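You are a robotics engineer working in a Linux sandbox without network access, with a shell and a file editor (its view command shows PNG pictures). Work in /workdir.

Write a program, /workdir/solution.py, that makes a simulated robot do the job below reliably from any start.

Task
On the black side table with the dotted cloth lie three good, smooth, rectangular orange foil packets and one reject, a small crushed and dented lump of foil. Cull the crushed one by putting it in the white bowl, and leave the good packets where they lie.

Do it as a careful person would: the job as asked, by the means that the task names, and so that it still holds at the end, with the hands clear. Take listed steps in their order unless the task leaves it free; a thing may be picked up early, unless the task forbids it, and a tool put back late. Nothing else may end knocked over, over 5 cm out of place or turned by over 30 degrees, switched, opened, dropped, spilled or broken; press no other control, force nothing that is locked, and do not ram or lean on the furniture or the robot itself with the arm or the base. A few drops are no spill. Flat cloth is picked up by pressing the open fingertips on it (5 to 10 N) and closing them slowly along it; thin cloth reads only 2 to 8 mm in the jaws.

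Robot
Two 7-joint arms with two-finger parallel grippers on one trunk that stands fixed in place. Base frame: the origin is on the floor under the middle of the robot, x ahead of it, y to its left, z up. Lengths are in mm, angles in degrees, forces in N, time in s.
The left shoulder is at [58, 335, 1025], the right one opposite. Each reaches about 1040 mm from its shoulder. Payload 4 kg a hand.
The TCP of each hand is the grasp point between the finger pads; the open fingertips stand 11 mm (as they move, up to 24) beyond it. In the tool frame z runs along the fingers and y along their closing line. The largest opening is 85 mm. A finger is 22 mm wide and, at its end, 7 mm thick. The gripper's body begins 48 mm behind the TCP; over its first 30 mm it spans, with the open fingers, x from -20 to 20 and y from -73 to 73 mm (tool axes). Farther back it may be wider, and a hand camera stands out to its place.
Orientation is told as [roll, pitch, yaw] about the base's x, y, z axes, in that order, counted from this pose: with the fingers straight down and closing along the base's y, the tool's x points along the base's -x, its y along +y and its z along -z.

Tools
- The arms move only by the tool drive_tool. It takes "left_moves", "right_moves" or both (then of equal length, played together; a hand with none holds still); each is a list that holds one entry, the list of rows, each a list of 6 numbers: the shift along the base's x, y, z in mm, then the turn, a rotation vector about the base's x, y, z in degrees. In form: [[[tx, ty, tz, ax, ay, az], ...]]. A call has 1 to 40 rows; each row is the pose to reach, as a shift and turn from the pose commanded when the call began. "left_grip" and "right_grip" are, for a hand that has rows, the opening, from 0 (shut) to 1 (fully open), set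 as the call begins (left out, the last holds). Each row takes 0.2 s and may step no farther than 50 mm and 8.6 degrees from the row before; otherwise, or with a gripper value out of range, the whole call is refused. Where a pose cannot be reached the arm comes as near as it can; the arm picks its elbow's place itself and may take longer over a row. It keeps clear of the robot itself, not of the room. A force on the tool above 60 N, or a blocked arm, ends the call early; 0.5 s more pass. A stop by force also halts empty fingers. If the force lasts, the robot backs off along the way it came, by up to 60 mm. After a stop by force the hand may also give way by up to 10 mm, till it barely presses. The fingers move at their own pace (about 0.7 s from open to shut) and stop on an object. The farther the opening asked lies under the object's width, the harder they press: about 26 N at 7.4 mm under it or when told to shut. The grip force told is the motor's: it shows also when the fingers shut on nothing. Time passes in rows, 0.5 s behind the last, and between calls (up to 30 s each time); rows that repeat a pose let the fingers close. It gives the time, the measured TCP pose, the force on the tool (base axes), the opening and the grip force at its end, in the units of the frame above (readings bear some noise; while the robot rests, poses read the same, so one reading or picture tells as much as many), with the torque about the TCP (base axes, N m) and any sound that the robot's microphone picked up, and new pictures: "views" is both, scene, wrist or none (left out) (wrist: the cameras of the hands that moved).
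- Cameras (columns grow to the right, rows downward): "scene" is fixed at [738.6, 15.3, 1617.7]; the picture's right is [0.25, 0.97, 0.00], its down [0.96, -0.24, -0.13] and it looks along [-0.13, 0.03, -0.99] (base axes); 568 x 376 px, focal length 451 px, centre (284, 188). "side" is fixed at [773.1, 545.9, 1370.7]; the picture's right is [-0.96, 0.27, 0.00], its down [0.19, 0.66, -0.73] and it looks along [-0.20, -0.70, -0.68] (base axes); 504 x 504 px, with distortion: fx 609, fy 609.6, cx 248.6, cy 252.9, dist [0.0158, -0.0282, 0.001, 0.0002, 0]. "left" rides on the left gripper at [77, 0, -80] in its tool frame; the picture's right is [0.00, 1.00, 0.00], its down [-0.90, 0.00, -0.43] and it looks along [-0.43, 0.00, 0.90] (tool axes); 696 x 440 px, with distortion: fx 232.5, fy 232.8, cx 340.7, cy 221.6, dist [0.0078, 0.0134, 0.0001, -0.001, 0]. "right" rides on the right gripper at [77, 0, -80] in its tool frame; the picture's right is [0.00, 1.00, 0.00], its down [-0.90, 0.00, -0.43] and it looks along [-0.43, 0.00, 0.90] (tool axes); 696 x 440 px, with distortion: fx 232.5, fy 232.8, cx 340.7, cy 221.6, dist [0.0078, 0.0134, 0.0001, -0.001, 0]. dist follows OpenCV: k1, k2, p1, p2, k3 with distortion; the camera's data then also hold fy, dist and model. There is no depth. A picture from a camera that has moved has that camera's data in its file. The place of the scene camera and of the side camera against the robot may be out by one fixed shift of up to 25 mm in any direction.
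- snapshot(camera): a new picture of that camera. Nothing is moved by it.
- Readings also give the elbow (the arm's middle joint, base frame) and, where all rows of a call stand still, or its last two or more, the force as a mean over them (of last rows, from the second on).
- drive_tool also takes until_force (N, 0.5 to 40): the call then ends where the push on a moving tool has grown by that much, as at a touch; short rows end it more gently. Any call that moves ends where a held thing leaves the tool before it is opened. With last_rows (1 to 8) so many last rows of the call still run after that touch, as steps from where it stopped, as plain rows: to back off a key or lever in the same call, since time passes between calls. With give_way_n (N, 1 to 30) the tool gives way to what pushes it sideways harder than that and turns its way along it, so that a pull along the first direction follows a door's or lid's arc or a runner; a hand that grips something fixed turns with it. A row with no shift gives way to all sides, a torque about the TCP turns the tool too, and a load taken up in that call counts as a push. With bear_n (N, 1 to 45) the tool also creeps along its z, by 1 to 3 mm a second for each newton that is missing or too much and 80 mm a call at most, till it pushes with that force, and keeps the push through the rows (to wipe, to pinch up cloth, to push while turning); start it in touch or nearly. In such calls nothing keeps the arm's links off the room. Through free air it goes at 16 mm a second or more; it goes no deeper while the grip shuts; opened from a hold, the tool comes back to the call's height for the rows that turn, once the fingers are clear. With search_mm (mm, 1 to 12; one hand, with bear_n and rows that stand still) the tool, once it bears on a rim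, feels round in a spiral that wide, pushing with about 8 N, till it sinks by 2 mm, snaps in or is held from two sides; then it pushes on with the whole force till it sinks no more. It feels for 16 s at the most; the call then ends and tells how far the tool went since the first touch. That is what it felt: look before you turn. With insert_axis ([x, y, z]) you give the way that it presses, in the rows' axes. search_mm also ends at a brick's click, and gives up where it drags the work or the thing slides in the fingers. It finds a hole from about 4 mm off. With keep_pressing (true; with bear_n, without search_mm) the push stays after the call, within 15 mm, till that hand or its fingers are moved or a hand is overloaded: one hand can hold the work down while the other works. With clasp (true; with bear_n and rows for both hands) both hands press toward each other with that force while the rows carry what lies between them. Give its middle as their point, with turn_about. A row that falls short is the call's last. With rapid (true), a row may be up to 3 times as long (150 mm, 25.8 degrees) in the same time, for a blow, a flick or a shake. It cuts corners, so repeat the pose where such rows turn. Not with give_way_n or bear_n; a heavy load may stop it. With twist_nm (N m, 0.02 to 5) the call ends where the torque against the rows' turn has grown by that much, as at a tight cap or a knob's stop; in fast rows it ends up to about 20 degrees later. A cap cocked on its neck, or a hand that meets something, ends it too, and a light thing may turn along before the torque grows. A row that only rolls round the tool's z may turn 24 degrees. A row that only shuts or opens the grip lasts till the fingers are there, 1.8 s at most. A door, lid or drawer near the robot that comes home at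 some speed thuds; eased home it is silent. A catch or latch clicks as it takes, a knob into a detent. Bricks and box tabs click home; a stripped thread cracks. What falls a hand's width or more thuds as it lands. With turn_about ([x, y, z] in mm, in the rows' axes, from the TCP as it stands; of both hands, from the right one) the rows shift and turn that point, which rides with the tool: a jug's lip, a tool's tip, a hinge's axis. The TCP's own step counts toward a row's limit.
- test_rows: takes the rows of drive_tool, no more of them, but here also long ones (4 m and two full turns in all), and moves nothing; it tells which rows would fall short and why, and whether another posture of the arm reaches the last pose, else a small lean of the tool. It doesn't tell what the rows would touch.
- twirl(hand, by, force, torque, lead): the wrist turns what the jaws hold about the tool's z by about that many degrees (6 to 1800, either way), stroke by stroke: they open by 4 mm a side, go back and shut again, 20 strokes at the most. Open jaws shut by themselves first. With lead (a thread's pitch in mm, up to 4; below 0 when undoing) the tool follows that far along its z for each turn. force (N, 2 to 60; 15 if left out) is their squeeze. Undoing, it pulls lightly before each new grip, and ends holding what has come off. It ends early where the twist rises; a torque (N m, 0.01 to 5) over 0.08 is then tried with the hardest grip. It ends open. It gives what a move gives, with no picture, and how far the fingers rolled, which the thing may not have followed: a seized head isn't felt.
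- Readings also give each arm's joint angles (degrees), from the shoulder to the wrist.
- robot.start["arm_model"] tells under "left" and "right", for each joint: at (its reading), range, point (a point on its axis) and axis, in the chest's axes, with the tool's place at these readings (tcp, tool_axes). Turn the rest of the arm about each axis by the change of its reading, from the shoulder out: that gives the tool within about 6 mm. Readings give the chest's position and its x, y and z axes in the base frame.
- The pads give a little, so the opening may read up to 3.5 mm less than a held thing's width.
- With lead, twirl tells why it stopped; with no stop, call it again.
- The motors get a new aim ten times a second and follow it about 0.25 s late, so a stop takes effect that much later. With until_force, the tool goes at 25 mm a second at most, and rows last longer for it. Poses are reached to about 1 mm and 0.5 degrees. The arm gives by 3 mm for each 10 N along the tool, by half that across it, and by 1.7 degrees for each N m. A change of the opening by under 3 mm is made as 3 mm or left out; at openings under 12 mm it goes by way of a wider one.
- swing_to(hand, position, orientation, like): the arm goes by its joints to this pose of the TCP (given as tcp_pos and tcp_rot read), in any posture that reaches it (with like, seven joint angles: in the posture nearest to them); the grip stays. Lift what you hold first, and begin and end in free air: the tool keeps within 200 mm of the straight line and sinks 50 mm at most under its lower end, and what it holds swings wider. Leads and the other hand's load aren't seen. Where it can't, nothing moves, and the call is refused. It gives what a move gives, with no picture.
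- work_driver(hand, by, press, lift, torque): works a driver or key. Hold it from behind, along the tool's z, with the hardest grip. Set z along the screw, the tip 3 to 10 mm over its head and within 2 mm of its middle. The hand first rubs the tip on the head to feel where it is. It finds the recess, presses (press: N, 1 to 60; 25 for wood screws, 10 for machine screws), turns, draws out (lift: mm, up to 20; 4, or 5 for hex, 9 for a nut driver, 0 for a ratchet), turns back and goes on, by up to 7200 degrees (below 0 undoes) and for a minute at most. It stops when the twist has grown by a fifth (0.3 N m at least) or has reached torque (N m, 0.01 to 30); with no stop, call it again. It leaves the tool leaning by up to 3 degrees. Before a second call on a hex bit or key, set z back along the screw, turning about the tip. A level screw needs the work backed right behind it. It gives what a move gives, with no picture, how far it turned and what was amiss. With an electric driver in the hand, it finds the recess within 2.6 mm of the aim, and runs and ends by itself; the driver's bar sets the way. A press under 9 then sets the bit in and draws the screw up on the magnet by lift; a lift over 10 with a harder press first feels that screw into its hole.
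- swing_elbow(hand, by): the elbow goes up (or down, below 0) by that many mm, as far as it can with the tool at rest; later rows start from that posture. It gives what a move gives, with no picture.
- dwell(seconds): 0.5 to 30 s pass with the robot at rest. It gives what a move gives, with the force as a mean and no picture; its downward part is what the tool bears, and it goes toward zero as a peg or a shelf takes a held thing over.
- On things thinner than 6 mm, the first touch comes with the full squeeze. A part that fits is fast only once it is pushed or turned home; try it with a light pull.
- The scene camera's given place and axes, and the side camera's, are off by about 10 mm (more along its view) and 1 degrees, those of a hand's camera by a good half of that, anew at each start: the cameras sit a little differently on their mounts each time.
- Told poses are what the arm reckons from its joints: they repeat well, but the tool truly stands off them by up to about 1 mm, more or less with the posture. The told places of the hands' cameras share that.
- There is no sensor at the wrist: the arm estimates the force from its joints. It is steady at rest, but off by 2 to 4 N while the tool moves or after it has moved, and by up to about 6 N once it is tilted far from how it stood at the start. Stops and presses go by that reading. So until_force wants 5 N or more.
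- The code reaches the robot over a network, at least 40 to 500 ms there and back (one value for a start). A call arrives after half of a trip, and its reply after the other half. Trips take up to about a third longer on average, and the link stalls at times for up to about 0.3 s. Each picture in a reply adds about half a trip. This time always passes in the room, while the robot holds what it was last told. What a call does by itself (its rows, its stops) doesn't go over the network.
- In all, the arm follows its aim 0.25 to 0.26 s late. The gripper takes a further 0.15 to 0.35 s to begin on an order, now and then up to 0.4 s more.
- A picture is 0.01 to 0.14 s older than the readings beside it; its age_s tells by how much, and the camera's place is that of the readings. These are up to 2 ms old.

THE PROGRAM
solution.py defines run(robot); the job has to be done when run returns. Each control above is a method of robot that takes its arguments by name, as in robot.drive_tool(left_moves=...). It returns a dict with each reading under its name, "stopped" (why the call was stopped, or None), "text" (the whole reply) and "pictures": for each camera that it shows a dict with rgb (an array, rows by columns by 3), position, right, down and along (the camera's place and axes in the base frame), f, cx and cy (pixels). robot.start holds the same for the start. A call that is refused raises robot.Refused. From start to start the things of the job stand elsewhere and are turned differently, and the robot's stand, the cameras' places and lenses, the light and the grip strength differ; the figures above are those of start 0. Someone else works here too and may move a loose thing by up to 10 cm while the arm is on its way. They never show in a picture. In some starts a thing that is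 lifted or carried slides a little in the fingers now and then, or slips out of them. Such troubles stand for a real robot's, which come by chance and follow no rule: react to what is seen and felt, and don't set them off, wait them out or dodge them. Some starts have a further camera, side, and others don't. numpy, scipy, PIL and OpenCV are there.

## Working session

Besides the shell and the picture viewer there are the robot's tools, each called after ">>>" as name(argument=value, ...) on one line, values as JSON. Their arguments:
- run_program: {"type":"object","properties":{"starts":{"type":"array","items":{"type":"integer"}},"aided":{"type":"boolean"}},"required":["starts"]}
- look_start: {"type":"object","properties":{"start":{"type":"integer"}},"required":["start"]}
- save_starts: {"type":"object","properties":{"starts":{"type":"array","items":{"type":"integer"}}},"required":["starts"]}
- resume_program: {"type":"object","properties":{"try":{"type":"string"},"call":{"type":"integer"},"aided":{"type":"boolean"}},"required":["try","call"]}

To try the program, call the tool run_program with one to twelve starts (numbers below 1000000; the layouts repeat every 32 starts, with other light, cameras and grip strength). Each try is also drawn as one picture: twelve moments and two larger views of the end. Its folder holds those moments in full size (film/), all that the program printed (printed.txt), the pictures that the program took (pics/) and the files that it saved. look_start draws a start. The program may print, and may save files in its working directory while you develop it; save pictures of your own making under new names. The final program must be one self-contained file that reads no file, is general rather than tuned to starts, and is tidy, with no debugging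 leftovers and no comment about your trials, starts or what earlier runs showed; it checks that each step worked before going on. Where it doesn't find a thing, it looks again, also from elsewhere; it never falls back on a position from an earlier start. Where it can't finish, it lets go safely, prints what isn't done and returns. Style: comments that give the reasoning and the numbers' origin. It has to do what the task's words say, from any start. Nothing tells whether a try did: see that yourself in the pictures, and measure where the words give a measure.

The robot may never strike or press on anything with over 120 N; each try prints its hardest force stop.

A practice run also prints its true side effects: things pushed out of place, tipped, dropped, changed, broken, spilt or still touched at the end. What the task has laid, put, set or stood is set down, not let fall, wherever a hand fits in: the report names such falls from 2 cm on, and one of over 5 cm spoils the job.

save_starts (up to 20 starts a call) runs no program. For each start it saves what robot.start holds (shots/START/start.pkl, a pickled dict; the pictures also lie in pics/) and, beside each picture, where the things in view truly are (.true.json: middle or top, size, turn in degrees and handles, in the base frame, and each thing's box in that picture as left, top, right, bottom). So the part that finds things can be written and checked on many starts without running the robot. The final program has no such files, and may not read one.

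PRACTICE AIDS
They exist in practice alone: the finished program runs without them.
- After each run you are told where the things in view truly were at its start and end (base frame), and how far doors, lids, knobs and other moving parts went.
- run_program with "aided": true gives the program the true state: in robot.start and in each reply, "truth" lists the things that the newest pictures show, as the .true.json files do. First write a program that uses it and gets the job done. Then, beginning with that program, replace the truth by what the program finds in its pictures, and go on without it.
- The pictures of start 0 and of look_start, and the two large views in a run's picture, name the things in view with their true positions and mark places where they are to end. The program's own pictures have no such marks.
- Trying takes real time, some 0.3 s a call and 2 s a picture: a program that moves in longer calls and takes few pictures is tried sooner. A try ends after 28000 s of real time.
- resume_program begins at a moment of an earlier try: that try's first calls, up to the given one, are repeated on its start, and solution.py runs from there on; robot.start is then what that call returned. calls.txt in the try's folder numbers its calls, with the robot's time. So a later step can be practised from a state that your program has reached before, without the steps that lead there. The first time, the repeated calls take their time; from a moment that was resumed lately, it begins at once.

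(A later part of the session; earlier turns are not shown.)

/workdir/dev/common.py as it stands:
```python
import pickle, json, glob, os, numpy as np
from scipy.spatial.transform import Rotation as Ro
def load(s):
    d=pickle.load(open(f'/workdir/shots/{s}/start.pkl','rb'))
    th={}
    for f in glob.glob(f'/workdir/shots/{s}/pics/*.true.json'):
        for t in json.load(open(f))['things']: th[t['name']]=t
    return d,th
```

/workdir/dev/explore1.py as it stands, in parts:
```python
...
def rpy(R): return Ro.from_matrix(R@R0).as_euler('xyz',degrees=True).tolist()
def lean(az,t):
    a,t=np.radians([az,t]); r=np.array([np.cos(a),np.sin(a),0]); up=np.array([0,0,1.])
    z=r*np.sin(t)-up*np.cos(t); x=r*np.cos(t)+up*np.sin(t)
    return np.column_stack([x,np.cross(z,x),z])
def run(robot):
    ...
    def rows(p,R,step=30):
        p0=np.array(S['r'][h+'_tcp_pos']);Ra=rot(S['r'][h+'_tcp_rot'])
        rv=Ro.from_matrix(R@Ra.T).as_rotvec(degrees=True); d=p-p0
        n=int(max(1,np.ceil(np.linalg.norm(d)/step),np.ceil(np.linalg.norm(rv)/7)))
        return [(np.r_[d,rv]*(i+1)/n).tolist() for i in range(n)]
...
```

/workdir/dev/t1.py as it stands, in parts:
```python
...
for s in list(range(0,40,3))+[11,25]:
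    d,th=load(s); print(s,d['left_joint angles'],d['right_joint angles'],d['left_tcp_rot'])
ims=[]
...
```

>>> resume_program(try="003_start3", call=25)

```text
start 3: the program ran to its end; ended at 329 s after 202 calls; force stops 0; side effects: foil wad broken; picture: runs/010_start3/film.png
truly, at the start (base frame, mm): crumpled foil wad middle [860.0, 113.0, 717.0], turned -16.0 degrees; rag bowl middle [940.0, -48.0, 736.0], turned 113.0 degrees
truly, at the end (base frame, mm): crumpled foil wad middle [866.0, 111.0, 717.0], turned -17.0 degrees; rag bowl middle [940.0, -48.0, 736.0], turned 113.0 degrees; gold foil packet middle [1019.0, 230.0, 713.0], turned 0.0 degrees; gold foil packet middle [1219.0, 200.0, 713.0], turned -70.0 degrees; gold foil packet middle [1219.0, 0.0, 713.0], turned -90.0 degrees
52.4 49.3 50.8/2.6 50.8/2.0 50.8/2.4 50.8/1.9 50.8/2.3 50.8/2.8 50.8/3.1 50.8/2.2 50.8/2.0 50.8/2.4 50.8/2.0 50.8/2.5 50.8/2.6 50.8/2.4 50.8/1.5 50.8/2.4 50.8/2.2 50.8/2.4 50.8/2.6 50.8/2.4 50.8/2.3 50.8/2.2 50.8/2.8 50.8/2.2 50.8/2.1 50.8/2.1 50.8/2.3 50.8/2.0 50.8/2.4 50.8/1.9 50.8/2.3 50.8/1.3 50.8/3.3 50.8/2.5 50.8/2.4 50.8/1.8 50.8/2.6 50.8/2.0 50.8/2.7 50.8/2.5
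52.9 49.8 50.0/0.0! 50.0/0.0 50.0/0.0 50.0/0.0 50.0/0.0 50.0/0.1 50.0/0.0 50.0/0.1 50.0/0.0 50.0/0.0 50.0/0.1 50.0/0.1 50.0/0.0 50.0/0.1 50.0/0.0 50.0/0.1 50.0/0.1 50.0/0.0 50.0/0.1 50.0/0.1
56 49.5 50.0/0.1 50.0/0.1 50.0/0.0 50.0/0.1 50.0/0.1 50.0/0.1 50.0/0.0 50.0/0.0 50.0/0.0 50.0/0.1 50.0/0.0 50.0/0.1 50.0/0.0 50.0/0.0 50.0/0.1 50.0/0.2 50.0/0.1 50.0/0.0 50.0/0.1 50.0/0.0 50.0/0.0 50.0/0.0 50.0/0.1 50.0/0.0 50.0/0.0 50.0/0.1 50.0/0.1 50.0/0.0 50.0/0.0 50.0/0.0 50.0/0.1 50.0/0.1 50.0/0.0 50.0/0.1 50.0/0.1 50.0/0.1 50.0/0.1 50.0/0.0 50.0/0.0 50.0/0.1
```

```bash
cd /workdir; cat > solution.py <<'E'
import numpy as np
def run(robot):
    a=49.3; t=robot.start['clock']
    styles={'still3':[[0]*6]*3,'moving':[[0,0,0.6,0,0,0],[0,0,0.3,0,0,0],[0,0,0,0,0,0]],'still8':[[0]*6]*8}
    n={k:0 for k in styles}
    for i in range(240):
        k=list(styles)[i%3]
        r0=robot.drive_tool(left_moves=[[[0]*6]*3],left_grip=(a+3.6)/85)
        r=robot.drive_tool(left_moves=[styles[k]],left_grip=a/85)
        r2=robot.dwell(seconds=0.5)
        if r['stopped'] or r0['stopped'] or r2['left_finger_force']<1.2 or r2['left_finger_force']>3.6:
            print(i,k,round(a,1),'open',r0['left_opening'],r0['stopped'],'close',round(r['clock']-r0['clock'],1),r['left_opening'],r['left_finger_force'],(r['stopped'] or '')[:50],'then',r2['left_opening'],r2['left_finger_force'],r2['left_ft_force'],r2['left_tcp_pos'])
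            a-=2.3-r2['left_finger_force']
        if i%40==39:
            robot.drive_tool(left_moves=[[[0]*6]*3],left_grip=(a+6)/85)
            w=[t for t in robot.snapshot(camera='left')['truth'] if 'wad' in t['name']][0]; print(w)
            d=np.array(w['centre'][:2])-[4.4,-1.2]-np.array(r2['left_tcp_pos'][:2])
            robot.drive_tool(left_moves=[[[d[0],d[1],0,0,0,0]]*2])
    r=robot.drive_tool(left_moves=[[[0]*6]*3],left_grip=1.0)
    r=robot.drive_tool(left_moves=[[[0,0,20*i,0,0,0] for i in range(1,5)]])
E
```

```text
(no output)
```

>>> resume_program(try="003_start3", call=25, aided=true)

```text
start 3: the program ran to its end; ended at 1099 s after 740 calls; force stops 0; side effects: none; picture: runs/011_start3/film.png
truly, at the start (base frame, mm): crumpled foil wad middle [860.0, 113.0, 717.0], turned -16.0 degrees; rag bowl middle [940.0, -48.0, 736.0], turned 113.0 degrees
truly, at the end (base frame, mm): crumpled foil wad middle [888.0, 104.0, 717.0], turned -17.0 degrees; rag bowl middle [940.0, -48.0, 736.0], turned 113.0 degrees; gold foil packet middle [1019.0, 230.0, 713.0], turned 0.0 degrees; gold foil packet middle [1219.0, 200.0, 713.0], turned -70.0 degrees; gold foil packet middle [1219.0, 0.0, 713.0], turned -90.0 degrees
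{'name': 'crumpled foil wad', 'centre': [864.0, 112.0, 717.0], 'size': [79.0, 52.0, 30.0], 'yaw': -16.0, 'tilt': 0, 'foot_top_z': [702.0, 732.0]}
{'name': 'crumpled foil wad', 'centre': [869.0, 111.0, 717.0], 'size': [79.0, 52.0, 30.0], 'yaw': -17.0, 'tilt': 0, 'foot_top_z': [702.0, 732.0]}
{'name': 'crumpled foil wad', 'centre': [874.0, 109.0, 717.0], 'size': [79.0, 52.0, 30.0], 'yaw': -17.0, 'tilt': 0, 'foot_top_z': [702.0, 732.0]}
{'name': 'crumpled foil wad', 'centre': [878.0, 107.0, 717.0], 'size': [79.0, 52.0, 30.0], 'yaw': -17.0, 'tilt': 0, 'foot_top_z': [702.0, 732.0]}
{'name': 'crumpled foil wad', 'centre': [883.0, 106.0, 717.0], 'size': [79.0, 52.0, 30.0], 'yaw': -17.0, 'tilt': 0, 'foot_top_z': [702.0, 732.0]}
{'name': 'crumpled foil wad', 'centre': [888.0, 104.0, 717.0], 'size': [79.0, 52.0, 30.0], 'yaw': -17.0, 'tilt': 0, 'foot_top_z': [702.0, 732.0]}
```

```bash
cd /workdir; cat > solution.py <<'E'
import numpy as np
def run(robot):
    base=49.3; rng=np.random.default_rng(1)
    z=[[[0]*6]*3]
    for i in range(200):
        a=base+(rng.uniform(-.7,.7) if i>=60 else 0); o=a+(rng.uniform(3.1,7) if i>=60 else 3.6)
        r0=robot.drive_tool(left_moves=z,left_grip=o/85)
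        r=robot.drive_tool(left_moves=z,left_grip=a/85)
        r2=robot.dwell(seconds=0.5)
        F=r2['left_finger_force']+(a-base)
        if r['stopped'] or r0['stopped'] or F<1.2 or F>3.6:
            print(i,round(o,2),round(a,2),'open',r0['left_opening'],r0['stopped'],'close',r['clock'],round(r['clock']-r0['clock'],1),r['left_opening'],r['left_finger_force'],(r['stopped'] or '')[:50],'then',r2['left_opening'],r2['left_finger_force'],r2['left_ft_force'],r2['left_tcp_pos'])
            base-=2.3-F
        if i%40==39:
            robot.drive_tool(left_moves=z,left_grip=(a+6)/85)
            robot.drive_tool(left_moves=[[[4.6,-1.4,0,0,0,0]]*2])
    r=robot.drive_tool(left_moves=[[[0]*6]*3],left_grip=1.0)
    r=robot.drive_tool(left_moves=[[[0,0,20*i,0,0,0] for i in range(1,5)]])
E
```

```text
(no output)
```

>>> resume_program(try="003_start3", call=25)

```text
start 3: the program ran to its end; ended at 909 s after 612 calls; force stops 0; side effects: foil wad broken; picture: runs/012_start3/film.png
truly, at the start (base frame, mm): crumpled foil wad middle [860.0, 113.0, 717.0], turned -16.0 degrees; rag bowl middle [940.0, -48.0, 736.0], turned 113.0 degrees
truly, at the end (base frame, mm): crumpled foil wad middle [874.0, 108.0, 717.0], turned -17.0 degrees; rag bowl middle [940.0, -48.0, 736.0], turned 113.0 degrees; gold foil packet middle [1019.0, 230.0, 713.0], turned 0.0 degrees; gold foil packet middle [1219.0, 200.0, 713.0], turned -70.0 degrees; gold foil packet middle [1219.0, 0.0, 713.0], turned -90.0 degrees
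 None close 415.9 2.1 48.0 0.0 stopped in row 3 (left hand): the held thing left  then 37.6 0.1 [-2.2, 1.4, -0.3] [864.6, 111.7, 729.4]
93 40.88 35.29 open 40.8 None close 420.2 1.7 35.6 0.1  then 35.6 0.1 [-2.1, 1.5, -0.4] [864.6, 111.8, 729.4]
96 38.39 33.64 open 38.0 None close 434.4 2.2 43.2 0.2 stopped in row 3 (left hand): the held thing left  then 33.6 0.0 [-1.2, 1.7, -0.4] [864.5, 112.2, 728.9]
98 38.27 31.58 open 38.4 None close 442.9 1.6 32.0 0.5  then 32.0 0.8 [-1.4, 1.5, -0.3] [864.5, 112.3, 729.0]
111 36.16 30.6 open 36.0 None close 500.1 2.6 34.0 0.1 stopped in row 3 (left hand): the held thing left  then 31.2 0.0 [-0.6, 0.9, -0.2] [864.4, 111.3, 729.2]
112 33.16 28.73 open 34.0 None close 504.2 1.5 29.2 0.0  then 29.2 0.1 [-0.7, 0.9, -0.1] [864.3, 111.4, 729.2]
115 29.58 26.19 open 30.8 None close 517.7 2.6 24.4 18.2  then 26.4 0.0 [-0.7, 1.1, -0.1] [864.3, 111.7, 729.5]
148 28.24 23.21 open 27.6 None close 670.8 1.6 24.8 3.8  then 24.8 4.3 [-2.3, -0.3, 0.9] [868.4, 110.1, 729.5]
149 30.09 25.87 open 30.4 None close 675.3 1.7 25.6 0.2  then 25.6 0.2 [-2.3, -0.2, 0.7] [868.4, 110.1, 729.5]
150 28.95 24.12 open 29.6 None close 680.1 2.2 33.6 0.0 stopped in row 3 (left hand): the held thing left  then 25.2 1.6 [-2.4, -0.2, 0.8] [868.4, 110.2, 729.7]
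157 27.6 22.76 open 27.6 None close 711.5 1.8 24.8 4.5  then 24.8 4.6 [-2.2, -0.3, 0.9] [868.5, 110.3, 729.6]
158 29.84 24.88 open 30.4 None close 716.1 1.6 25.6 0.3  then 25.6 0.0 [-2.3, -0.3, 0.7] [868.5, 110.4, 729.6]
159 26.02 22.06 open 25.6 None close 720.2 1.5 24.8 6.7  then 24.8 6.5 [-2.2, -0.2, 1.0] [868.5, 110.4, 729.7]
160 30.96 26.34 open 31.2 None close 726.9 1.6 26.0 0.1  then 26.0 0.0 [-1.1, -0.5, 0.0] [872.6, 108.6, 729.4]
164 28.52 24.44 open 28.8 None close 743.9 1.5 25.2 0.3  then 25.2 0.7 [-1.3, -0.4, 0.0] [872.6, 108.6, 729.5]
165 29.1 22.25 open 29.2 None close 748.3 1.8 24.8 5.0  then 24.8 5.0 [-1.2, -0.4, 0.2] [872.6, 108.6, 729.6]
166 31.12 25.0 open 31.2 None close 753.0 1.7 25.6 0.6  then 25.6 0.1 [-1.3, -0.5, 0.0] [872.6, 108.6, 729.6]
167 28.33 22.84 open 28.4 None close 757.4 1.8 24.8 4.3  then 24.8 4.7 [-1.3, -0.5, 0.1] [872.6, 108.6, 729.6]
168 28.42 24.59 open 28.4 None close 761.6 1.4 25.2 1.7  then 25.2 1.5 [-1.1, -0.3, 0.1] [872.7, 108.6, 729.6]
193 30.08 23.22 open 29.6 None close 873.1 1.5 24.8 3.9  then 24.8 4.5 [-1.6, 1.2, -0.8] [872.6, 108.9, 729.7]
194 30.19 25.77 open 30.4 None close 877.9 1.7 25.6 0.1  then 25.6 0.1 [-1.6, 1.2, -1.0] [872.6, 108.9, 729.7]
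```

```bash
cd /workdir; sed 's/stopped in row . (left hand): the held thing left/LEFT/' runs/012_start3/printed.txt | cut -d'[' -f1 | head -24
```

```text
72 55.87 49.95 open 56.4 None close 323.6 2.2 44.8 10.0 LEFT  then 50.0 0.0 
73 51.88 47.7 open 53.2 None close 328.0 1.8 48.0 0.1  then 48.0 0.1 
74 51.91 45.03 open 52.0 None close 332.4 1.7 45.6 0.5  then 45.6 0.7 
82 48.99 43.9 open 49.6 None close 370.7 2.2 45.2 0.1 LEFT  then 45.2 0.1 
83 47.76 41.72 open 48.4 None close 375.1 1.8 42.4 0.2  then 42.4 0.1 
84 45.32 39.03 open 45.2 None close 379.5 1.8 39.6 0.6  then 39.6 0.4 
90 39.94 36.81 open 39.2 None close 406.4 1.5 38.8 4.1  then 38.8 4.5 
91 45.12 39.21 open 45.2 None close 411.2 1.8 39.6 0.2  then 39.6 0.5 
92 42.08 37.88 open 42.4 None close 415.9 2.1 48.0 0.0 LEFT  then 37.6 0.1 
93 40.88 35.29 open 40.8 None close 420.2 1.7 35.6 0.1  then 35.6 0.1 
96 38.39 33.64 open 38.0 None close 434.4 2.2 43.2 0.2 LEFT  then 33.6 0.0 
98 38.27 31.58 open 38.4 None close 442.9 1.6 32.0 0.5  then 32.0 0.8 
111 36.16 30.6 open 36.0 None close 500.1 2.6 34.0 0.1 LEFT  then 31.2 0.0 
112 33.16 28.73 open 34.0 None close 504.2 1.5 29.2 0.0  then 29.2 0.1 
115 29.58 26.19 open 30.8 None close 517.7 2.6 24.4 18.2  then 26.4 0.0 
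148 28.24 23.21 open 27.6 None close 670.8 1.6 24.8 3.8  then 24.8 4.3 
149 30.09 25.87 open 30.4 None close 675.3 1.7 25.6 0.2  then 25.6 0.2 
150 28.95 24.12 open 29.6 None close 680.1 2.2 33.6 0.0 LEFT  then 25.2 1.6 
157 27.6 22.76 open 27.6 None close 711.5 1.8 24.8 4.5  then 24.8 4.6 
158 29.84 24.88 open 30.4 None close 716.1 1.6 25.6 0.3  then 25.6 0.0 
159 26.02 22.06 open 25.6 None close 720.2 1.5 24.8 6.7  then 24.8 6.5 
160 30.96 26.34 open 31.2 None close 726.9 1.6 26.0 0.1  then 26.0 0.0 
164 28.52 24.44 open 28.8 None close 743.9 1.5 25.2 0.3  then 25.2 0.7 
165 29.1 22.25 open 29.2 None close 748.3 1.8 24.8 5.0  then 24.8 5.0 
```

```bash
cd /workdir; cat > solution.py <<'E'
import numpy as np
def run(robot):
    rng=np.random.default_rng(2); z=[[[0]*6]*3]; i=0
    def level(a,n):
        nonlocal i
        F=[];O=[]
        for k in range(n):
            o=a+rng.uniform(3.5,8); i+=1
            r0=robot.drive_tool(left_moves=z,left_grip=o/85)
            if i%40==0: robot.drive_tool(left_moves=[[[4.,-1.2,0,0,0,0]]*2])
            r=robot.drive_tool(left_moves=z,left_grip=(a+rng.uniform(-.1,.1))/85)
            if r['stopped'] or r['left_finger_force']>6:
                print('EVENT',a,k,r['left_opening'],r['left_finger_force']); return False
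            F.append(r['left_finger_force']);O.append(r['left_opening'])
        print(round(a,2),n,'F %.2f sd %.2f open %.2f'%(np.mean(F),np.std(F),np.mean(O))); return True
    for a,n in [(52.2,4),(51.8,6),(51.4,12),(51.0,16),(50.8,16),(50.6,20),(48.9,30),(48.6,30),(48.3,30),(49.1,30),(49.4,30),(50.4,20),(49.6,20),(50.2,20),(49.8,20),(50.0,20)]:
        if not level(a,n): break
    r=robot.drive_tool(left_moves=[[[0]*6]*3],left_grip=1.0)
    r=robot.drive_tool(left_moves=[[[0,0,20*i,0,0,0] for i in range(1,5)]])
E
```

```text
(no output)
```

>>> resume_program(try="003_start3", call=25)

```text
start 3: the program ran to its end; ended at 426 s after 242 calls; force stops 0; side effects: foil wad broken; picture: runs/013_start3/film.png
truly, at the start (base frame, mm): crumpled foil wad middle [860.0, 113.0, 717.0], turned -16.0 degrees; rag bowl middle [940.0, -48.0, 736.0], turned 113.0 degrees
truly, at the end (base frame, mm): crumpled foil wad middle [869.0, 111.0, 717.0], turned -16.0 degrees; rag bowl middle [940.0, -48.0, 736.0], turned 113.0 degrees; gold foil packet middle [1019.0, 230.0, 713.0], turned 0.0 degrees; gold foil packet middle [1219.0, 200.0, 713.0], turned -70.0 degrees; gold foil packet middle [1219.0, 0.0, 713.0], turned -90.0 degrees
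52.2 4 F 0.05 sd 0.05 open 52.40
51.8 6 F 0.08 sd 0.04 open 52.40
51.4 12 F 0.06 sd 0.06 open 51.60
51.0 16 F 0.44 sd 0.44 open 51.48
50.8 16 F 0.64 sd 0.33 open 51.43
50.6 20 F 0.66 sd 0.44 open 51.32
48.9 30 F 2.32 sd 0.29 open 50.80
EVENT 48.6 14 48.4 0.0
```

```bash
cd /workdir; cat > solution.py <<'E'
import numpy as np
def run(robot):
    rng=np.random.default_rng(3); z=[[[0]*6]*3]; W=51.5
    g=lambda a: robot.drive_tool(left_moves=z,left_grip=a/85)
    N={}; 
    for i in range(400):
        v=['gap3','touch3'][i%2]
        if v=='gap3': a=W-rng.uniform(1.5,2.8)
        else: a=W-rng.uniform(3.05,3.6)
        o=a+3.05
        g(o+3.2); r0=g(o); r=g(a)
        N[v]=N.get(v,0)+1
        F=r['left_finger_force']
        if r['stopped'] or r0['stopped'] or F>6 or F<0.4:
            print('EVENT',i,v,'W %.1f o %.1f a %.1f'%(W,o,a),r0['left_opening'],r0['left_finger_force'],bool(r0['stopped']),'|',r['left_opening'],F,bool(r['stopped']),N)
            robot.dwell(seconds=1)
            while W>30:
                W-=0.5; g(W+2.3); r=g(W-1.0)
                if r['left_finger_force']>0.7: break
            if W<=32: break
        else: W+=0.15*(F/0.95-(W-a))
        if i%30==29:
            g(W+5); robot.drive_tool(left_moves=[[[3.3,-1.,0,0,0,0]]*2]); print(i,'W %.2f'%W)
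    print(N)
    r=robot.drive_tool(left_moves=[[[0]*6]*3],left_grip=1.0)
    r=robot.drive_tool(left_moves=[[[0,0,20*i,0,0,0] for i in range(1,5)]])
E
```

```text
(no output)
```

>>> resume_program(try="003_start3", call=25)

```text
start 3: the program ran to its end; ended at 462 s after 296 calls; force stops 0; side effects: foil wad broken; picture: runs/014_start3/film.png
truly, at the start (base frame, mm): crumpled foil wad middle [860.0, 113.0, 717.0], turned -16.0 degrees; rag bowl middle [940.0, -48.0, 736.0], turned 113.0 degrees
truly, at the end (base frame, mm): crumpled foil wad middle [869.0, 110.0, 717.0], turned -17.0 degrees; rag bowl middle [940.0, -48.0, 736.0], turned 113.0 degrees; gold foil packet middle [1019.0, 230.0, 713.0], turned 0.0 degrees; gold foil packet middle [1219.0, 200.0, 713.0], turned -70.0 degrees; gold foil packet middle [1219.0, 0.0, 713.0], turned -90.0 degrees
EVENT 10 gap3 W 51.7 o 52.7 a 49.7 53.2 0.0 False | 49.6 0.0 True {'gap3': 6, 'touch3': 5}
29 W 46.34
EVENT 38 gap3 W 46.2 o 46.8 a 43.8 47.2 0.1 False | 44.0 14.9 False {'gap3': 20, 'touch3': 19}
EVENT 42 gap3 W 40.6 o 41.2 a 38.2 41.6 0.0 False | 39.6 1.8 True {'gap3': 22, 'touch3': 21}
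EVENT 43 touch3 W 39.6 o 39.1 a 36.1 39.6 0.9 False | 38.8 6.1 False {'gap3': 22, 'touch3': 22}
EVENT 45 touch3 W 39.3 o 38.9 a 35.8 39.6 0.9 False | 38.8 6.9 False {'gap3': 23, 'touch3': 23}
EVENT 56 gap3 W 40.5 o 41.4 a 38.3 42.0 0.0 False | 42.0 1.4 True {'gap3': 29, 'touch3': 28}
59 W 36.14
EVENT 62 gap3 W 36.1 o 36.7 a 33.6 37.2 0.1 False | 42.8 0.1 True {'gap3': 32, 'touch3': 31}
{'gap3': 32, 'touch3': 31}
```

```bash
cd /workdir/dev; cat > t2.py <<'E'
from common import *
import cv2
def project(p,pts):
    A=np.array([p['right'],p['down'],p['along']]); c=(pts-p['position'])@A.T
    x=c[...,0]/c[...,2];y=c[...,1]/c[...,2]
    k1,k2,p1,p2,k3=p.get('dist',np.zeros(5)); r2=x*x+y*y; g=1+r2*(k1+r2*(k2+r2*k3))
    return np.stack([p['f']*(x*g+2*p1*x*y+p2*(r2+2*x*x))+p['cx'],p.get('fy',p['f'])*(y*g+p1*(r2+2*y*y)+2*p2*x*y)+p['cy']],-1)
def flat(p,c,half,z,res=1):
    t=np.arange(-half,half,res); X,Y=np.meshgrid(c[0]+t,c[1]+t,indexing='ij')
    uv=project(p,np.stack([X,Y,X*0+z],-1)).astype(np.float32)
    return cv2.remap(p['rgb'],uv,None,cv2.INTER_LINEAR)
if __name__=='__main__':
  rows=[]
  for s,cam in [(18,'scene'),(21,'scene'),(8,'scene'),(17,'scene'),(7,'scene'),(21,'left'),(12,'left'),(8,'side')]:
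    d,th=load(s); im=flat(d['pictures'][cam],th['crumpled foil wad']['centre'],150,717,1.3).astype(np.float32)
    g=im.mean(2); sat=(im.max(2)-im.min(2))/(im.max(2)+1); m=(sat<.25)&(g>np.percentile(g,55))
    wh=np.median(im[m],0); n=cv2.GaussianBlur(im,(0,0),.8)/wh
    warm=(n[...,0]-n[...,2])/(n[...,0]+n[...,2]+.1)
    diff=(n[...,0]-n[...,2])
    cm=lambda a:cv2.applyColorMap((np.clip(a,0,1)*255).astype(np.uint8),cv2.COLORMAP_TURBO)
    rows.append(np.vstack([im[...,::-1].astype(np.uint8),cm(warm),cm(diff)]))
  cv2.imwrite('a.png',np.hstack(rows))
E
python3 t2.py
```

```text
(no output)
```

View /workdir/dev/a.png

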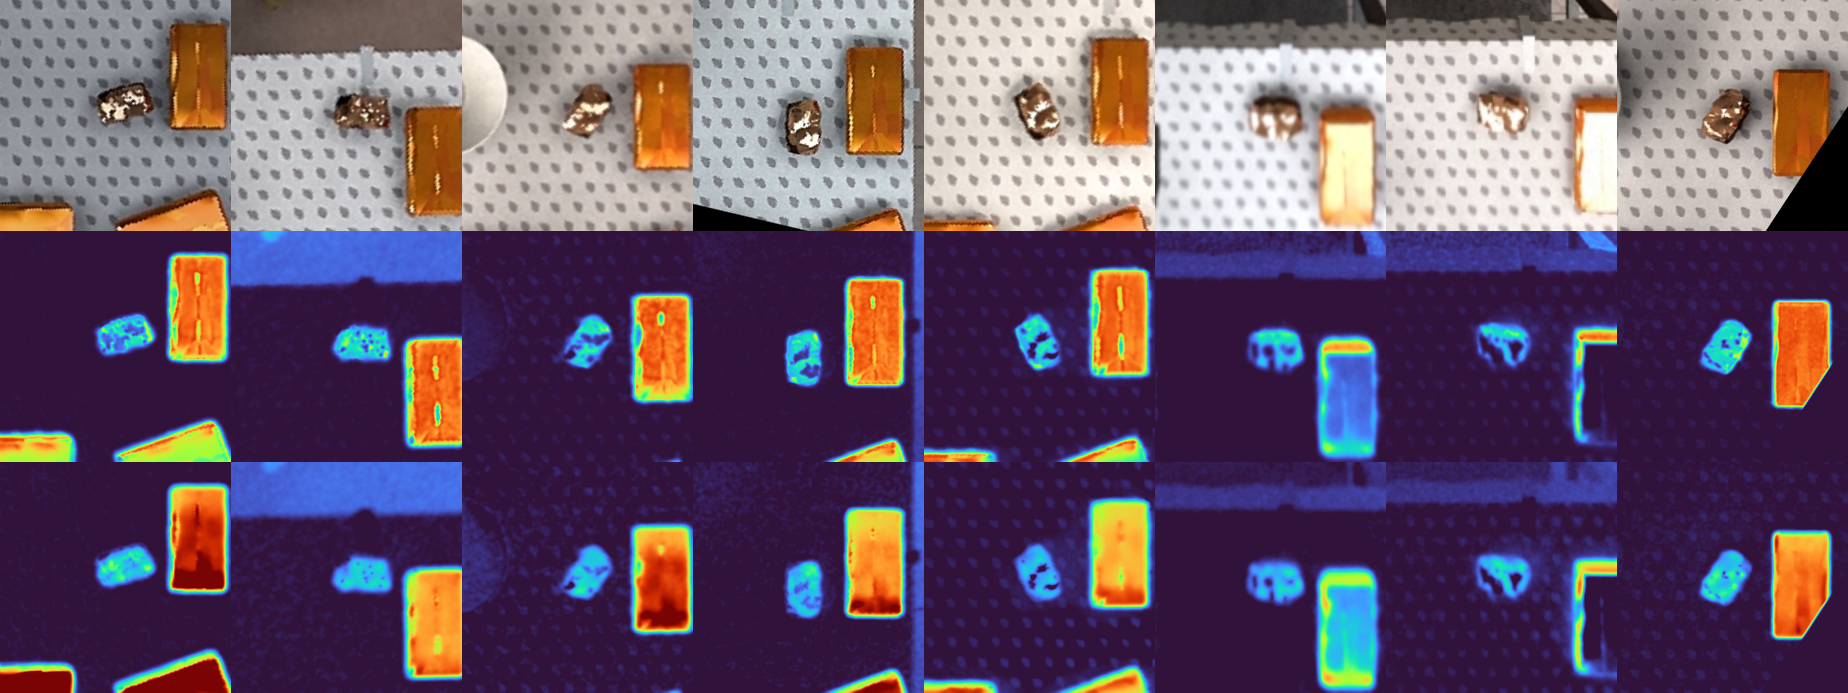

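```bash
cd /workdir/dev; cat > t3.py <<'E'
from common import *
import cv2
from t2 import project
R0=np.diag([-1.,1,-1])
rot=lambda a:Ro.from_euler('xyz',a,degrees=True).as_matrix()@R0
log=dict(pickle.load(open('../runs/003_start3/log.pkl','rb')))
def edges(w,tip=11,th=7.5):
    E=[]
    for s in(1,-1):
        a=w/2; 
        # (point from, point to, outward nudge)
        E+= [((11,s*(a+1.5),tip),(11,s*(a+th-1),tip),(0,0,1)),
             ((8,s*a,tip),(-8,s*a,tip),(0,-s*.7,.7)),
             ((-11,s*a,tip-4),(-11,s*a,tip-30),(0,-s,0)),
             ((11,s*(a+th),tip-1),(11,s*(a+th),tip-8),(0,s,0))]
    P=[];N=[]
    for a,b,n in E:
        for t in np.linspace(0,1,6): P.append(np.array(a)*(1-t)+np.array(b)*t);N.append(n)
    return np.array(P),np.array(N,float)
def calib(r,h):
    p=r['pictures'][h];R=rot(r[h+'_tcp_rot']);t=np.array(r[h+'_tcp_pos'])
    P,N=edges(r[h+'_opening']); g=cv2.GaussianBlur(np.minimum(p['rgb'].mean(2),170).astype(np.float32),(0,0),.8)
    best=np.zeros(3)
    for span,step in((16,1.),(1.5,.25)):
        a=np.arange(-span,span+.01,step); D=best+np.stack(np.meshgrid(a,a,a,indexing='ij'),-1).reshape(-1,3)
        sc=0
        for sg in(1,-1):
            uv=project(p,t+((P+sg*.7*N)[None]-D[:,None])@R.T).astype(np.float32)
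            sc=sc+sg*np.concatenate([cv2.remap(g,u,None,cv2.INTER_LINEAR) for u in np.array_split(uv,4)]).mean(1)
        best=D[np.argmax(sc)]
    return best,sc.max()
if __name__=='__main__':
  for k in('survey1','survey2','hover','down'): print(k,calib(log[k],'left'))
  d,_=calib(log['hover'],'left')
  ims=[]
  prof=np.array([(34,0),(38,4),(50,14),(60,28),(68,45),(73,60),(75,68)],float)
  for k in('survey1','hover','down','in'):
    r=log[k];p=dict(r['pictures']['left']);R=rot(r['left_tcp_rot']);t=np.array(r['left_tcp_pos']);p['position']=p['position']+R@d
    S=2;im=cv2.resize(p['rgb'][...,::-1],None,fx=S,fy=S,interpolation=cv2.INTER_CUBIC)
    def dr(P,c):
        for u in (project(p,P)+.5)*S-.5: cv2.circle(im,(int(u[0]),int(u[1])),1,c,-1)
    if k!='in': dr(t+edges(85.2)[0]@R.T,(0,0,255))
    a=np.linspace(0,2*np.pi,70)
    for rr,z in (prof if k in('hover','down') else [(75,68),(33,8)]): dr(np.c_[940+rr*np.cos(a),-48+rr*np.sin(a),a*0+702+z],(0,160,0))
    y=np.radians(-16);dr(np.array([860,113,717])+np.c_[39.5*np.sign(np.cos(a))*abs(np.cos(a))**.5,26*np.sign(np.sin(a))*abs(np.sin(a))**.5,a*0]@np.array([[np.cos(y),np.sin(y),0],[-np.sin(y),np.cos(y),0],[0,0,1]]),(255,0,0))
    ims.append(im[:700,450:] if k!='in' else im[180:,225:1167])
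  cv2.imwrite('a.png',np.vstack([np.hstack(ims[:2]),np.hstack(ims[2:])]))
E
python3 t3.py
```

```text
survey1 (array([1.  , 1.75, 0.75]), np.float32(40.78469))
survey2 (array([1.5 , 1.75, 0.5 ]), np.float32(47.47767))
hover (array([1.25, 1.75, 0.75]), np.float32(53.22123))
down (array([1.25, 2.  , 0.5 ]), np.float32(43.124626))
```

View /workdir/dev/a.png

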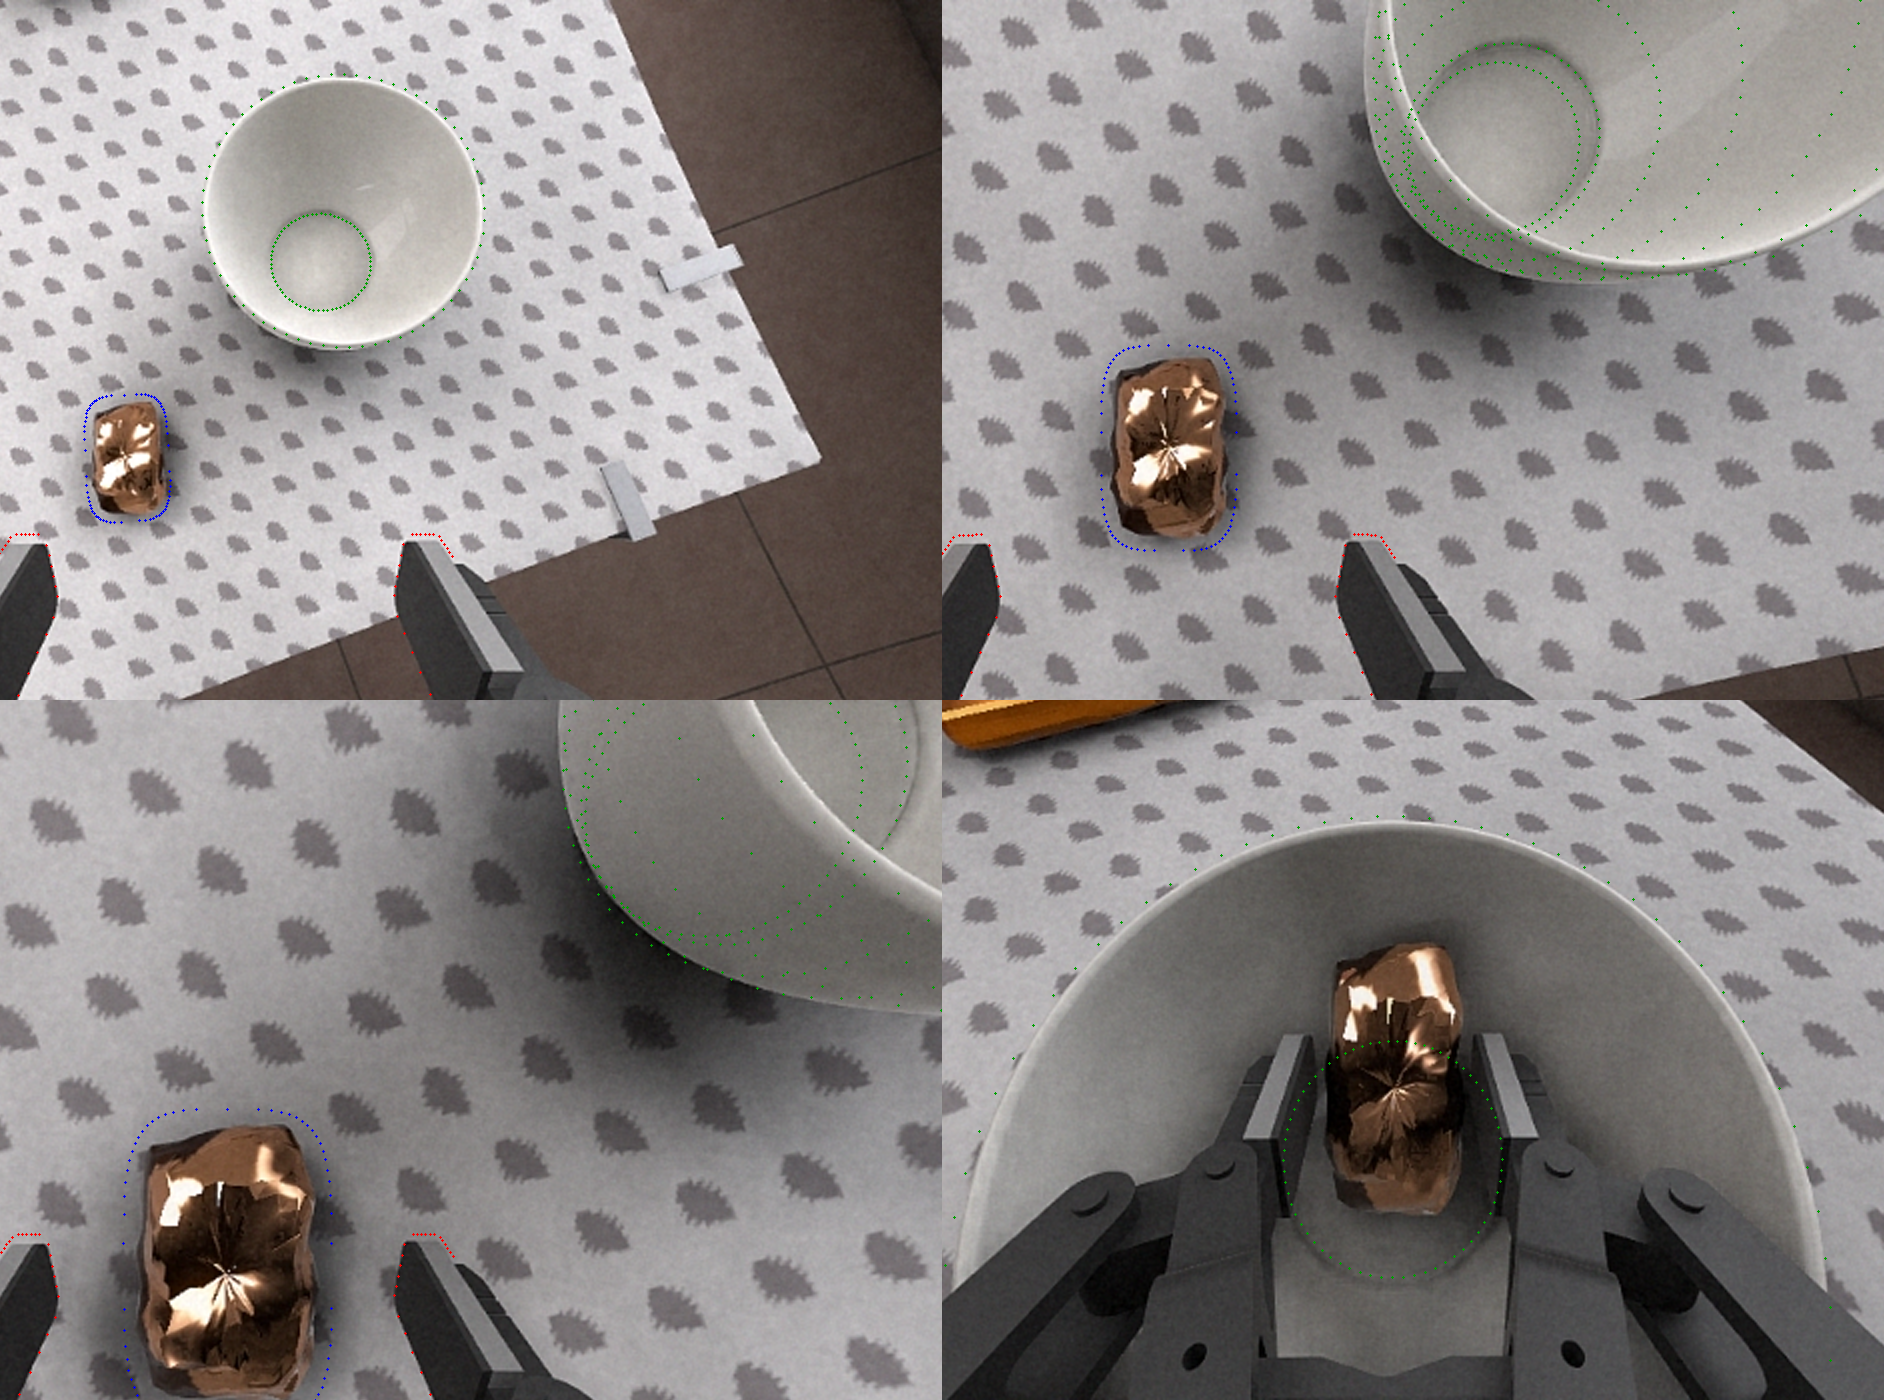

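```bash
cd /workdir; sed -n '1,/^def run/p' dev/explore1.py > solution.py; cat >> solution.py <<'E'
    S={'r':robot.start}; h='right'
    def rows(p,R,step=30):
        p0=np.array(S['r'][h+'_tcp_pos']);Ra=rot(S['r'][h+'_tcp_rot'])
        rv=Ro.from_matrix(R@Ra.T).as_rotvec(degrees=True); d=p-p0
        n=int(max(1,np.ceil(np.linalg.norm(d)/step),np.ceil(np.linalg.norm(rv)/7)))
        return [(np.r_[d,rv]*(i+1)/n).tolist() for i in range(n)]
    def go(p,R,step=30,hold=2,**k):
        rr=rows(np.array(p,float),R,step); rr+=[rr[-1]]*hold
        S['r']=robot.drive_tool(**{h+'_moves':[rr]},**k); return S['r']
    def bowl():
        t=[t for t in robot.snapshot(camera=h)['truth'] if 'bowl' in t['name']][0]; return np.array(t['centre'][:2]),t['tilt']
    R=lean(25,0); p=np.array([620,-100,950.])
    S['r']=robot.swing_to(hand=h,position=p.tolist(),orientation=rpy(R),like=[25,30,0,80,0,70,0])
    b,_=bowl(); go(np.r_[b,830],R,right_grip=0.0); print('shut',S['r']['right_opening'],S['r']['right_finger_force'])
    go(np.r_[b,745],R); r=go(np.r_[b,722],R,step=1,hold=0,until_force=6); print('floor',r['right_tcp_pos'],r['right_ft_force'],r['stopped'])
    def push(z,d,ax,Rr=R):
        out=[]
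        for sg in(1,-1):
            b,_=bowl(); u=R[:2,ax]*sg
            go(np.r_[b,702+z],Rr,step=10); r=go(np.r_[b+u*d,702+z],Rr,step=4); b2,t=bowl()
            out.append((round(float((np.array(r[h+'_tcp_pos'][:2])-b2)@u),1),round(float((b2-b)@u),1),t,round(r[h+'_tcp_pos'][2]-702,1),r[h+'_opening']))
            go(np.r_[b2,702+z],Rr,step=10)
        print(z,ax,out)
    for z,d in((38,34),(42,38),(48,44),(56,52),(64,56),(74,62),(84,66),(90,68)): push(z,d,0)
    b,_=bowl(); go(np.r_[b,800],R,right_grip=60/85)
    for z,d in((34,12),(40,16),(48,20),(56,26),(64,30),(72,36)): push(z,d,1)
    b,_=bowl(); go(np.r_[b,830],R,right_grip=1.0)
    go(np.r_[b+[0,120],830],R);go(np.r_[b+[0,135],725],R,right_grip=0.6)
    r=go(np.r_[b+[0,135],714],R,step=.6,hold=0,until_force=6); print('table',r['right_tcp_pos'],r['right_ft_force'],r['right_opening'],r['stopped'])
    go(np.r_[b+[0,135],850],R)
E
```

```text
(no output)
```

>>> run_program(starts=[25], aided=true)

```text
start 25: the program crashed; ended at 221 s after 152 calls; force stops 0; side effects: none; picture: runs/015_start25/film.png
truly, at the start (base frame, mm): crumpled foil wad middle [704.0, 168.0, 717.0], turned -76.0 degrees; rag bowl middle [697.0, -31.0, 736.0], turned -165.0 degrees; gold foil packet middle [750.0, 382.0, 713.0], turned 0.0 degrees
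truly, at the end (base frame, mm): crumpled foil wad middle [704.0, 168.0, 717.0], turned -76.0 degrees; rag bowl middle [671.0, -41.0, 736.0], turned -171.0 degrees; gold foil packet middle [950.0, 152.0, 713.0], turned -90.0 degrees; gold foil packet middle [750.0, 382.0, 713.0], turned 0.0 degrees; gold foil packet middle [950.0, 352.0, 713.0], turned -70.0 degrees
shut 0.0 17.3
floor [697.9, -30.9, 733.6] [0.0, 0.0, 1.0] stopped in row 18 (right hand): the force on the tool changed by as much as was asked; the commanded pose now lies on the row's line, as far along as the tool got
38 0 [(30.6, 2.2, 0, 40.3, 0.0), (30.1, 3.1, 0, 39.7, 0.0)]
42 0 [(33.1, 0.9, 0, 42.7, 0.0), (34.4, 3.1, 0, 43.2, 0.0)]
48 0 [(34.9, 0.0, 0, 48.2, 0.0), (40.5, 2.2, 0, 49.4, 0.0)]
56 0 [(37.9, 0.0, 0, 55.7, 0.0), (46.6, 5.4, 1, 57.1, 0.0)]
64 0 [(42.3, 0.0, 0, 64.1, 0.0), (50.8, 4.5, 0, 64.7, 0.0)]
74 0 [(44.2, 0.0, 0, 73.3, 0.0), (55.1, 6.7, 2, 75.1, 0.0)]
84 0 [(48.9, 0.0, 0, 83.8, 0.0), (58.7, 7.1, 3, 85.0, 0.0)]
90 0 [(54.1, 0.0, 0, 89.8, 0.0), (64.7, 3.1, 0, 91.7, 0.0)]
34 1 [(7.4, 3.6, 1, 35.4, 60.8), (7.2, 4.5, 0, 35.2, 60.5)]
40 1 [(12.9, 2.2, 1, 41.2, 60.5), (11.1, 4.5, 0, 40.5, 60.5)]
48 1 [(18.2, 1.3, 0, 49.1, 60.5), (17.3, 2.2, 1, 48.3, 59.9)]
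56 1 [(20.3, 5.8, 0, 56.7, 60.5), (20.9, 4.9, 1, 57.2, 60.5)]
64 1 [(23.6, 5.8, 1, 64.3, 60.5), (24.6, 5.3, 3, 63.6, 59.9)]
72 1 [(27.2, 8.5, 2, 72.2, 60.5), (26.8, 8.5, 2, 72.6, 60.5)]
Traceback (most recent call last):
  File "solution.py", line 40, in run
    r=go(np.r_[b+[0,135],714],R,step=.6,hold=0,until_force=6); print('table',r['right_tcp_pos'],r['right_ft_force'],r['right_opening'],r['stopped'])
  File "solution.py", line 20, in go
    S['r']=robot.drive_tool(**{h+'_moves':[rr]},**k); return S['r']
           ~~~~~~~~~~~~~~~~^^^^^^^^^^^^^^^^^^^^^^^^^
Refused: the rows must be a list of 1 to 40 entries
```

```bash
cd /workdir; sed -n '1,/^def run/p' dev/explore1.py > solution.py; cat >> solution.py <<'E'
    S={'r':robot.start}; h='left'
    def rows(p,R,step=30):
        p0=np.array(S['r'][h+'_tcp_pos']);Ra=rot(S['r'][h+'_tcp_rot'])
        rv=Ro.from_matrix(R@Ra.T).as_rotvec(degrees=True); d=p-p0
        n=int(max(1,np.ceil(np.linalg.norm(d)/step),np.ceil(np.linalg.norm(rv)/7)))
        return [(np.r_[d,rv]*(i+1)/n).tolist() for i in range(n)]
    def go(p,R,step=30,hold=2,**k):
        rr=rows(np.array(p,float),R,step); rr+=[rr[-1]]*hold
        S['r']=robot.drive_tool(**{h+'_moves':[rr]},**k); return S['r']
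    def g(a):
        S['r']=robot.drive_tool(**{h+'_moves':[[[0]*6]*3],h+'_grip':min(1,a/85)}); return S['r']
    f=lambda r:f"{r[h+'_opening']}/{r[h+'_finger_force']}"+('!' if r['stopped'] else '')
    def wad():
        t=[t for t in robot.snapshot(camera=h)['truth'] if 'wad' in t['name']][0]; return np.array(t['centre']),t['yaw'],t['tilt']
    R=lean(0,20); p=np.array([620,200,950.])
    S['r']=robot.swing_to(hand=h,position=p.tolist(),orientation=rpy(R),like=[15,30,0,80,0,70,0])
    for dl,ph,th in((0,0,20),(5,0,20),(-5,0,20),(10,0,20),(-10,0,20),(20,0,20),(-20,0,20),(35,0,20),(-35,0,20),(0,8,20),(0,-8,20),(0,15,20),(0,-15,20),(0,22,20),(0,0,0),(0,0,45),(0,10,45)):
        w,y,_=wad(); y=(y+180)%180-180
        R=lean(y+dl,th); R=Ro.from_rotvec(np.radians(ph)*np.array([np.cos(np.radians(y+dl)),np.sin(np.radians(y+dl)),0])).as_matrix()@R
        o=min(84,66+abs(dl)*.5+abs(ph)*.3)
        tips=np.array([[x,s*yy,t] for x in(-11,11) for s in(1,-1) for yy,t in((o/2+7.5,17),(32,21.5))])@R.T
        z=702+4-tips[:,2].min(); k=(z-717)/-R[2,2]
        p=np.r_[w[:2]-R[:2,2]*k,z]
        go(p-R[:,2]*60+[0,0,10],R,left_grip=o/85); go(p,R,step=12)
        a=min(o-3,55+abs(dl)*.6+abs(ph)*.4); L=[]
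        while a>40:
            g(a+3.3); r=g(a)
            if r[h+'_finger_force']>=.3: L.append(f'{a:.1f}:'+f(r))
            if r[h+'_finger_force']>=.3 and robot.dwell(seconds=.5)[h+'_finger_force']>=.3: break
            a-=.7
        w1=wad(); r1=g(a-3.05); r2=go(p+[0,0,10],R,step=5); r3=robot.dwell(seconds=8); w2=wad()
        r4=go(p+[0,0,1],R,step=5); g(a+8); go(p-R[:,2]*60+[0,0,10],R,step=15)
        print((dl,ph,th),L,'turn',(w1[1]-y+90)%180-90,w1[2],'grip',f(r1),'lift',f(r2),'8s',f(r3),'dz',w2[0][2]-717,'turn',(w2[1]-y+90)%180-90,'tilt',w2[2],'down',f(r4))
E
```

```text
(no output)
```

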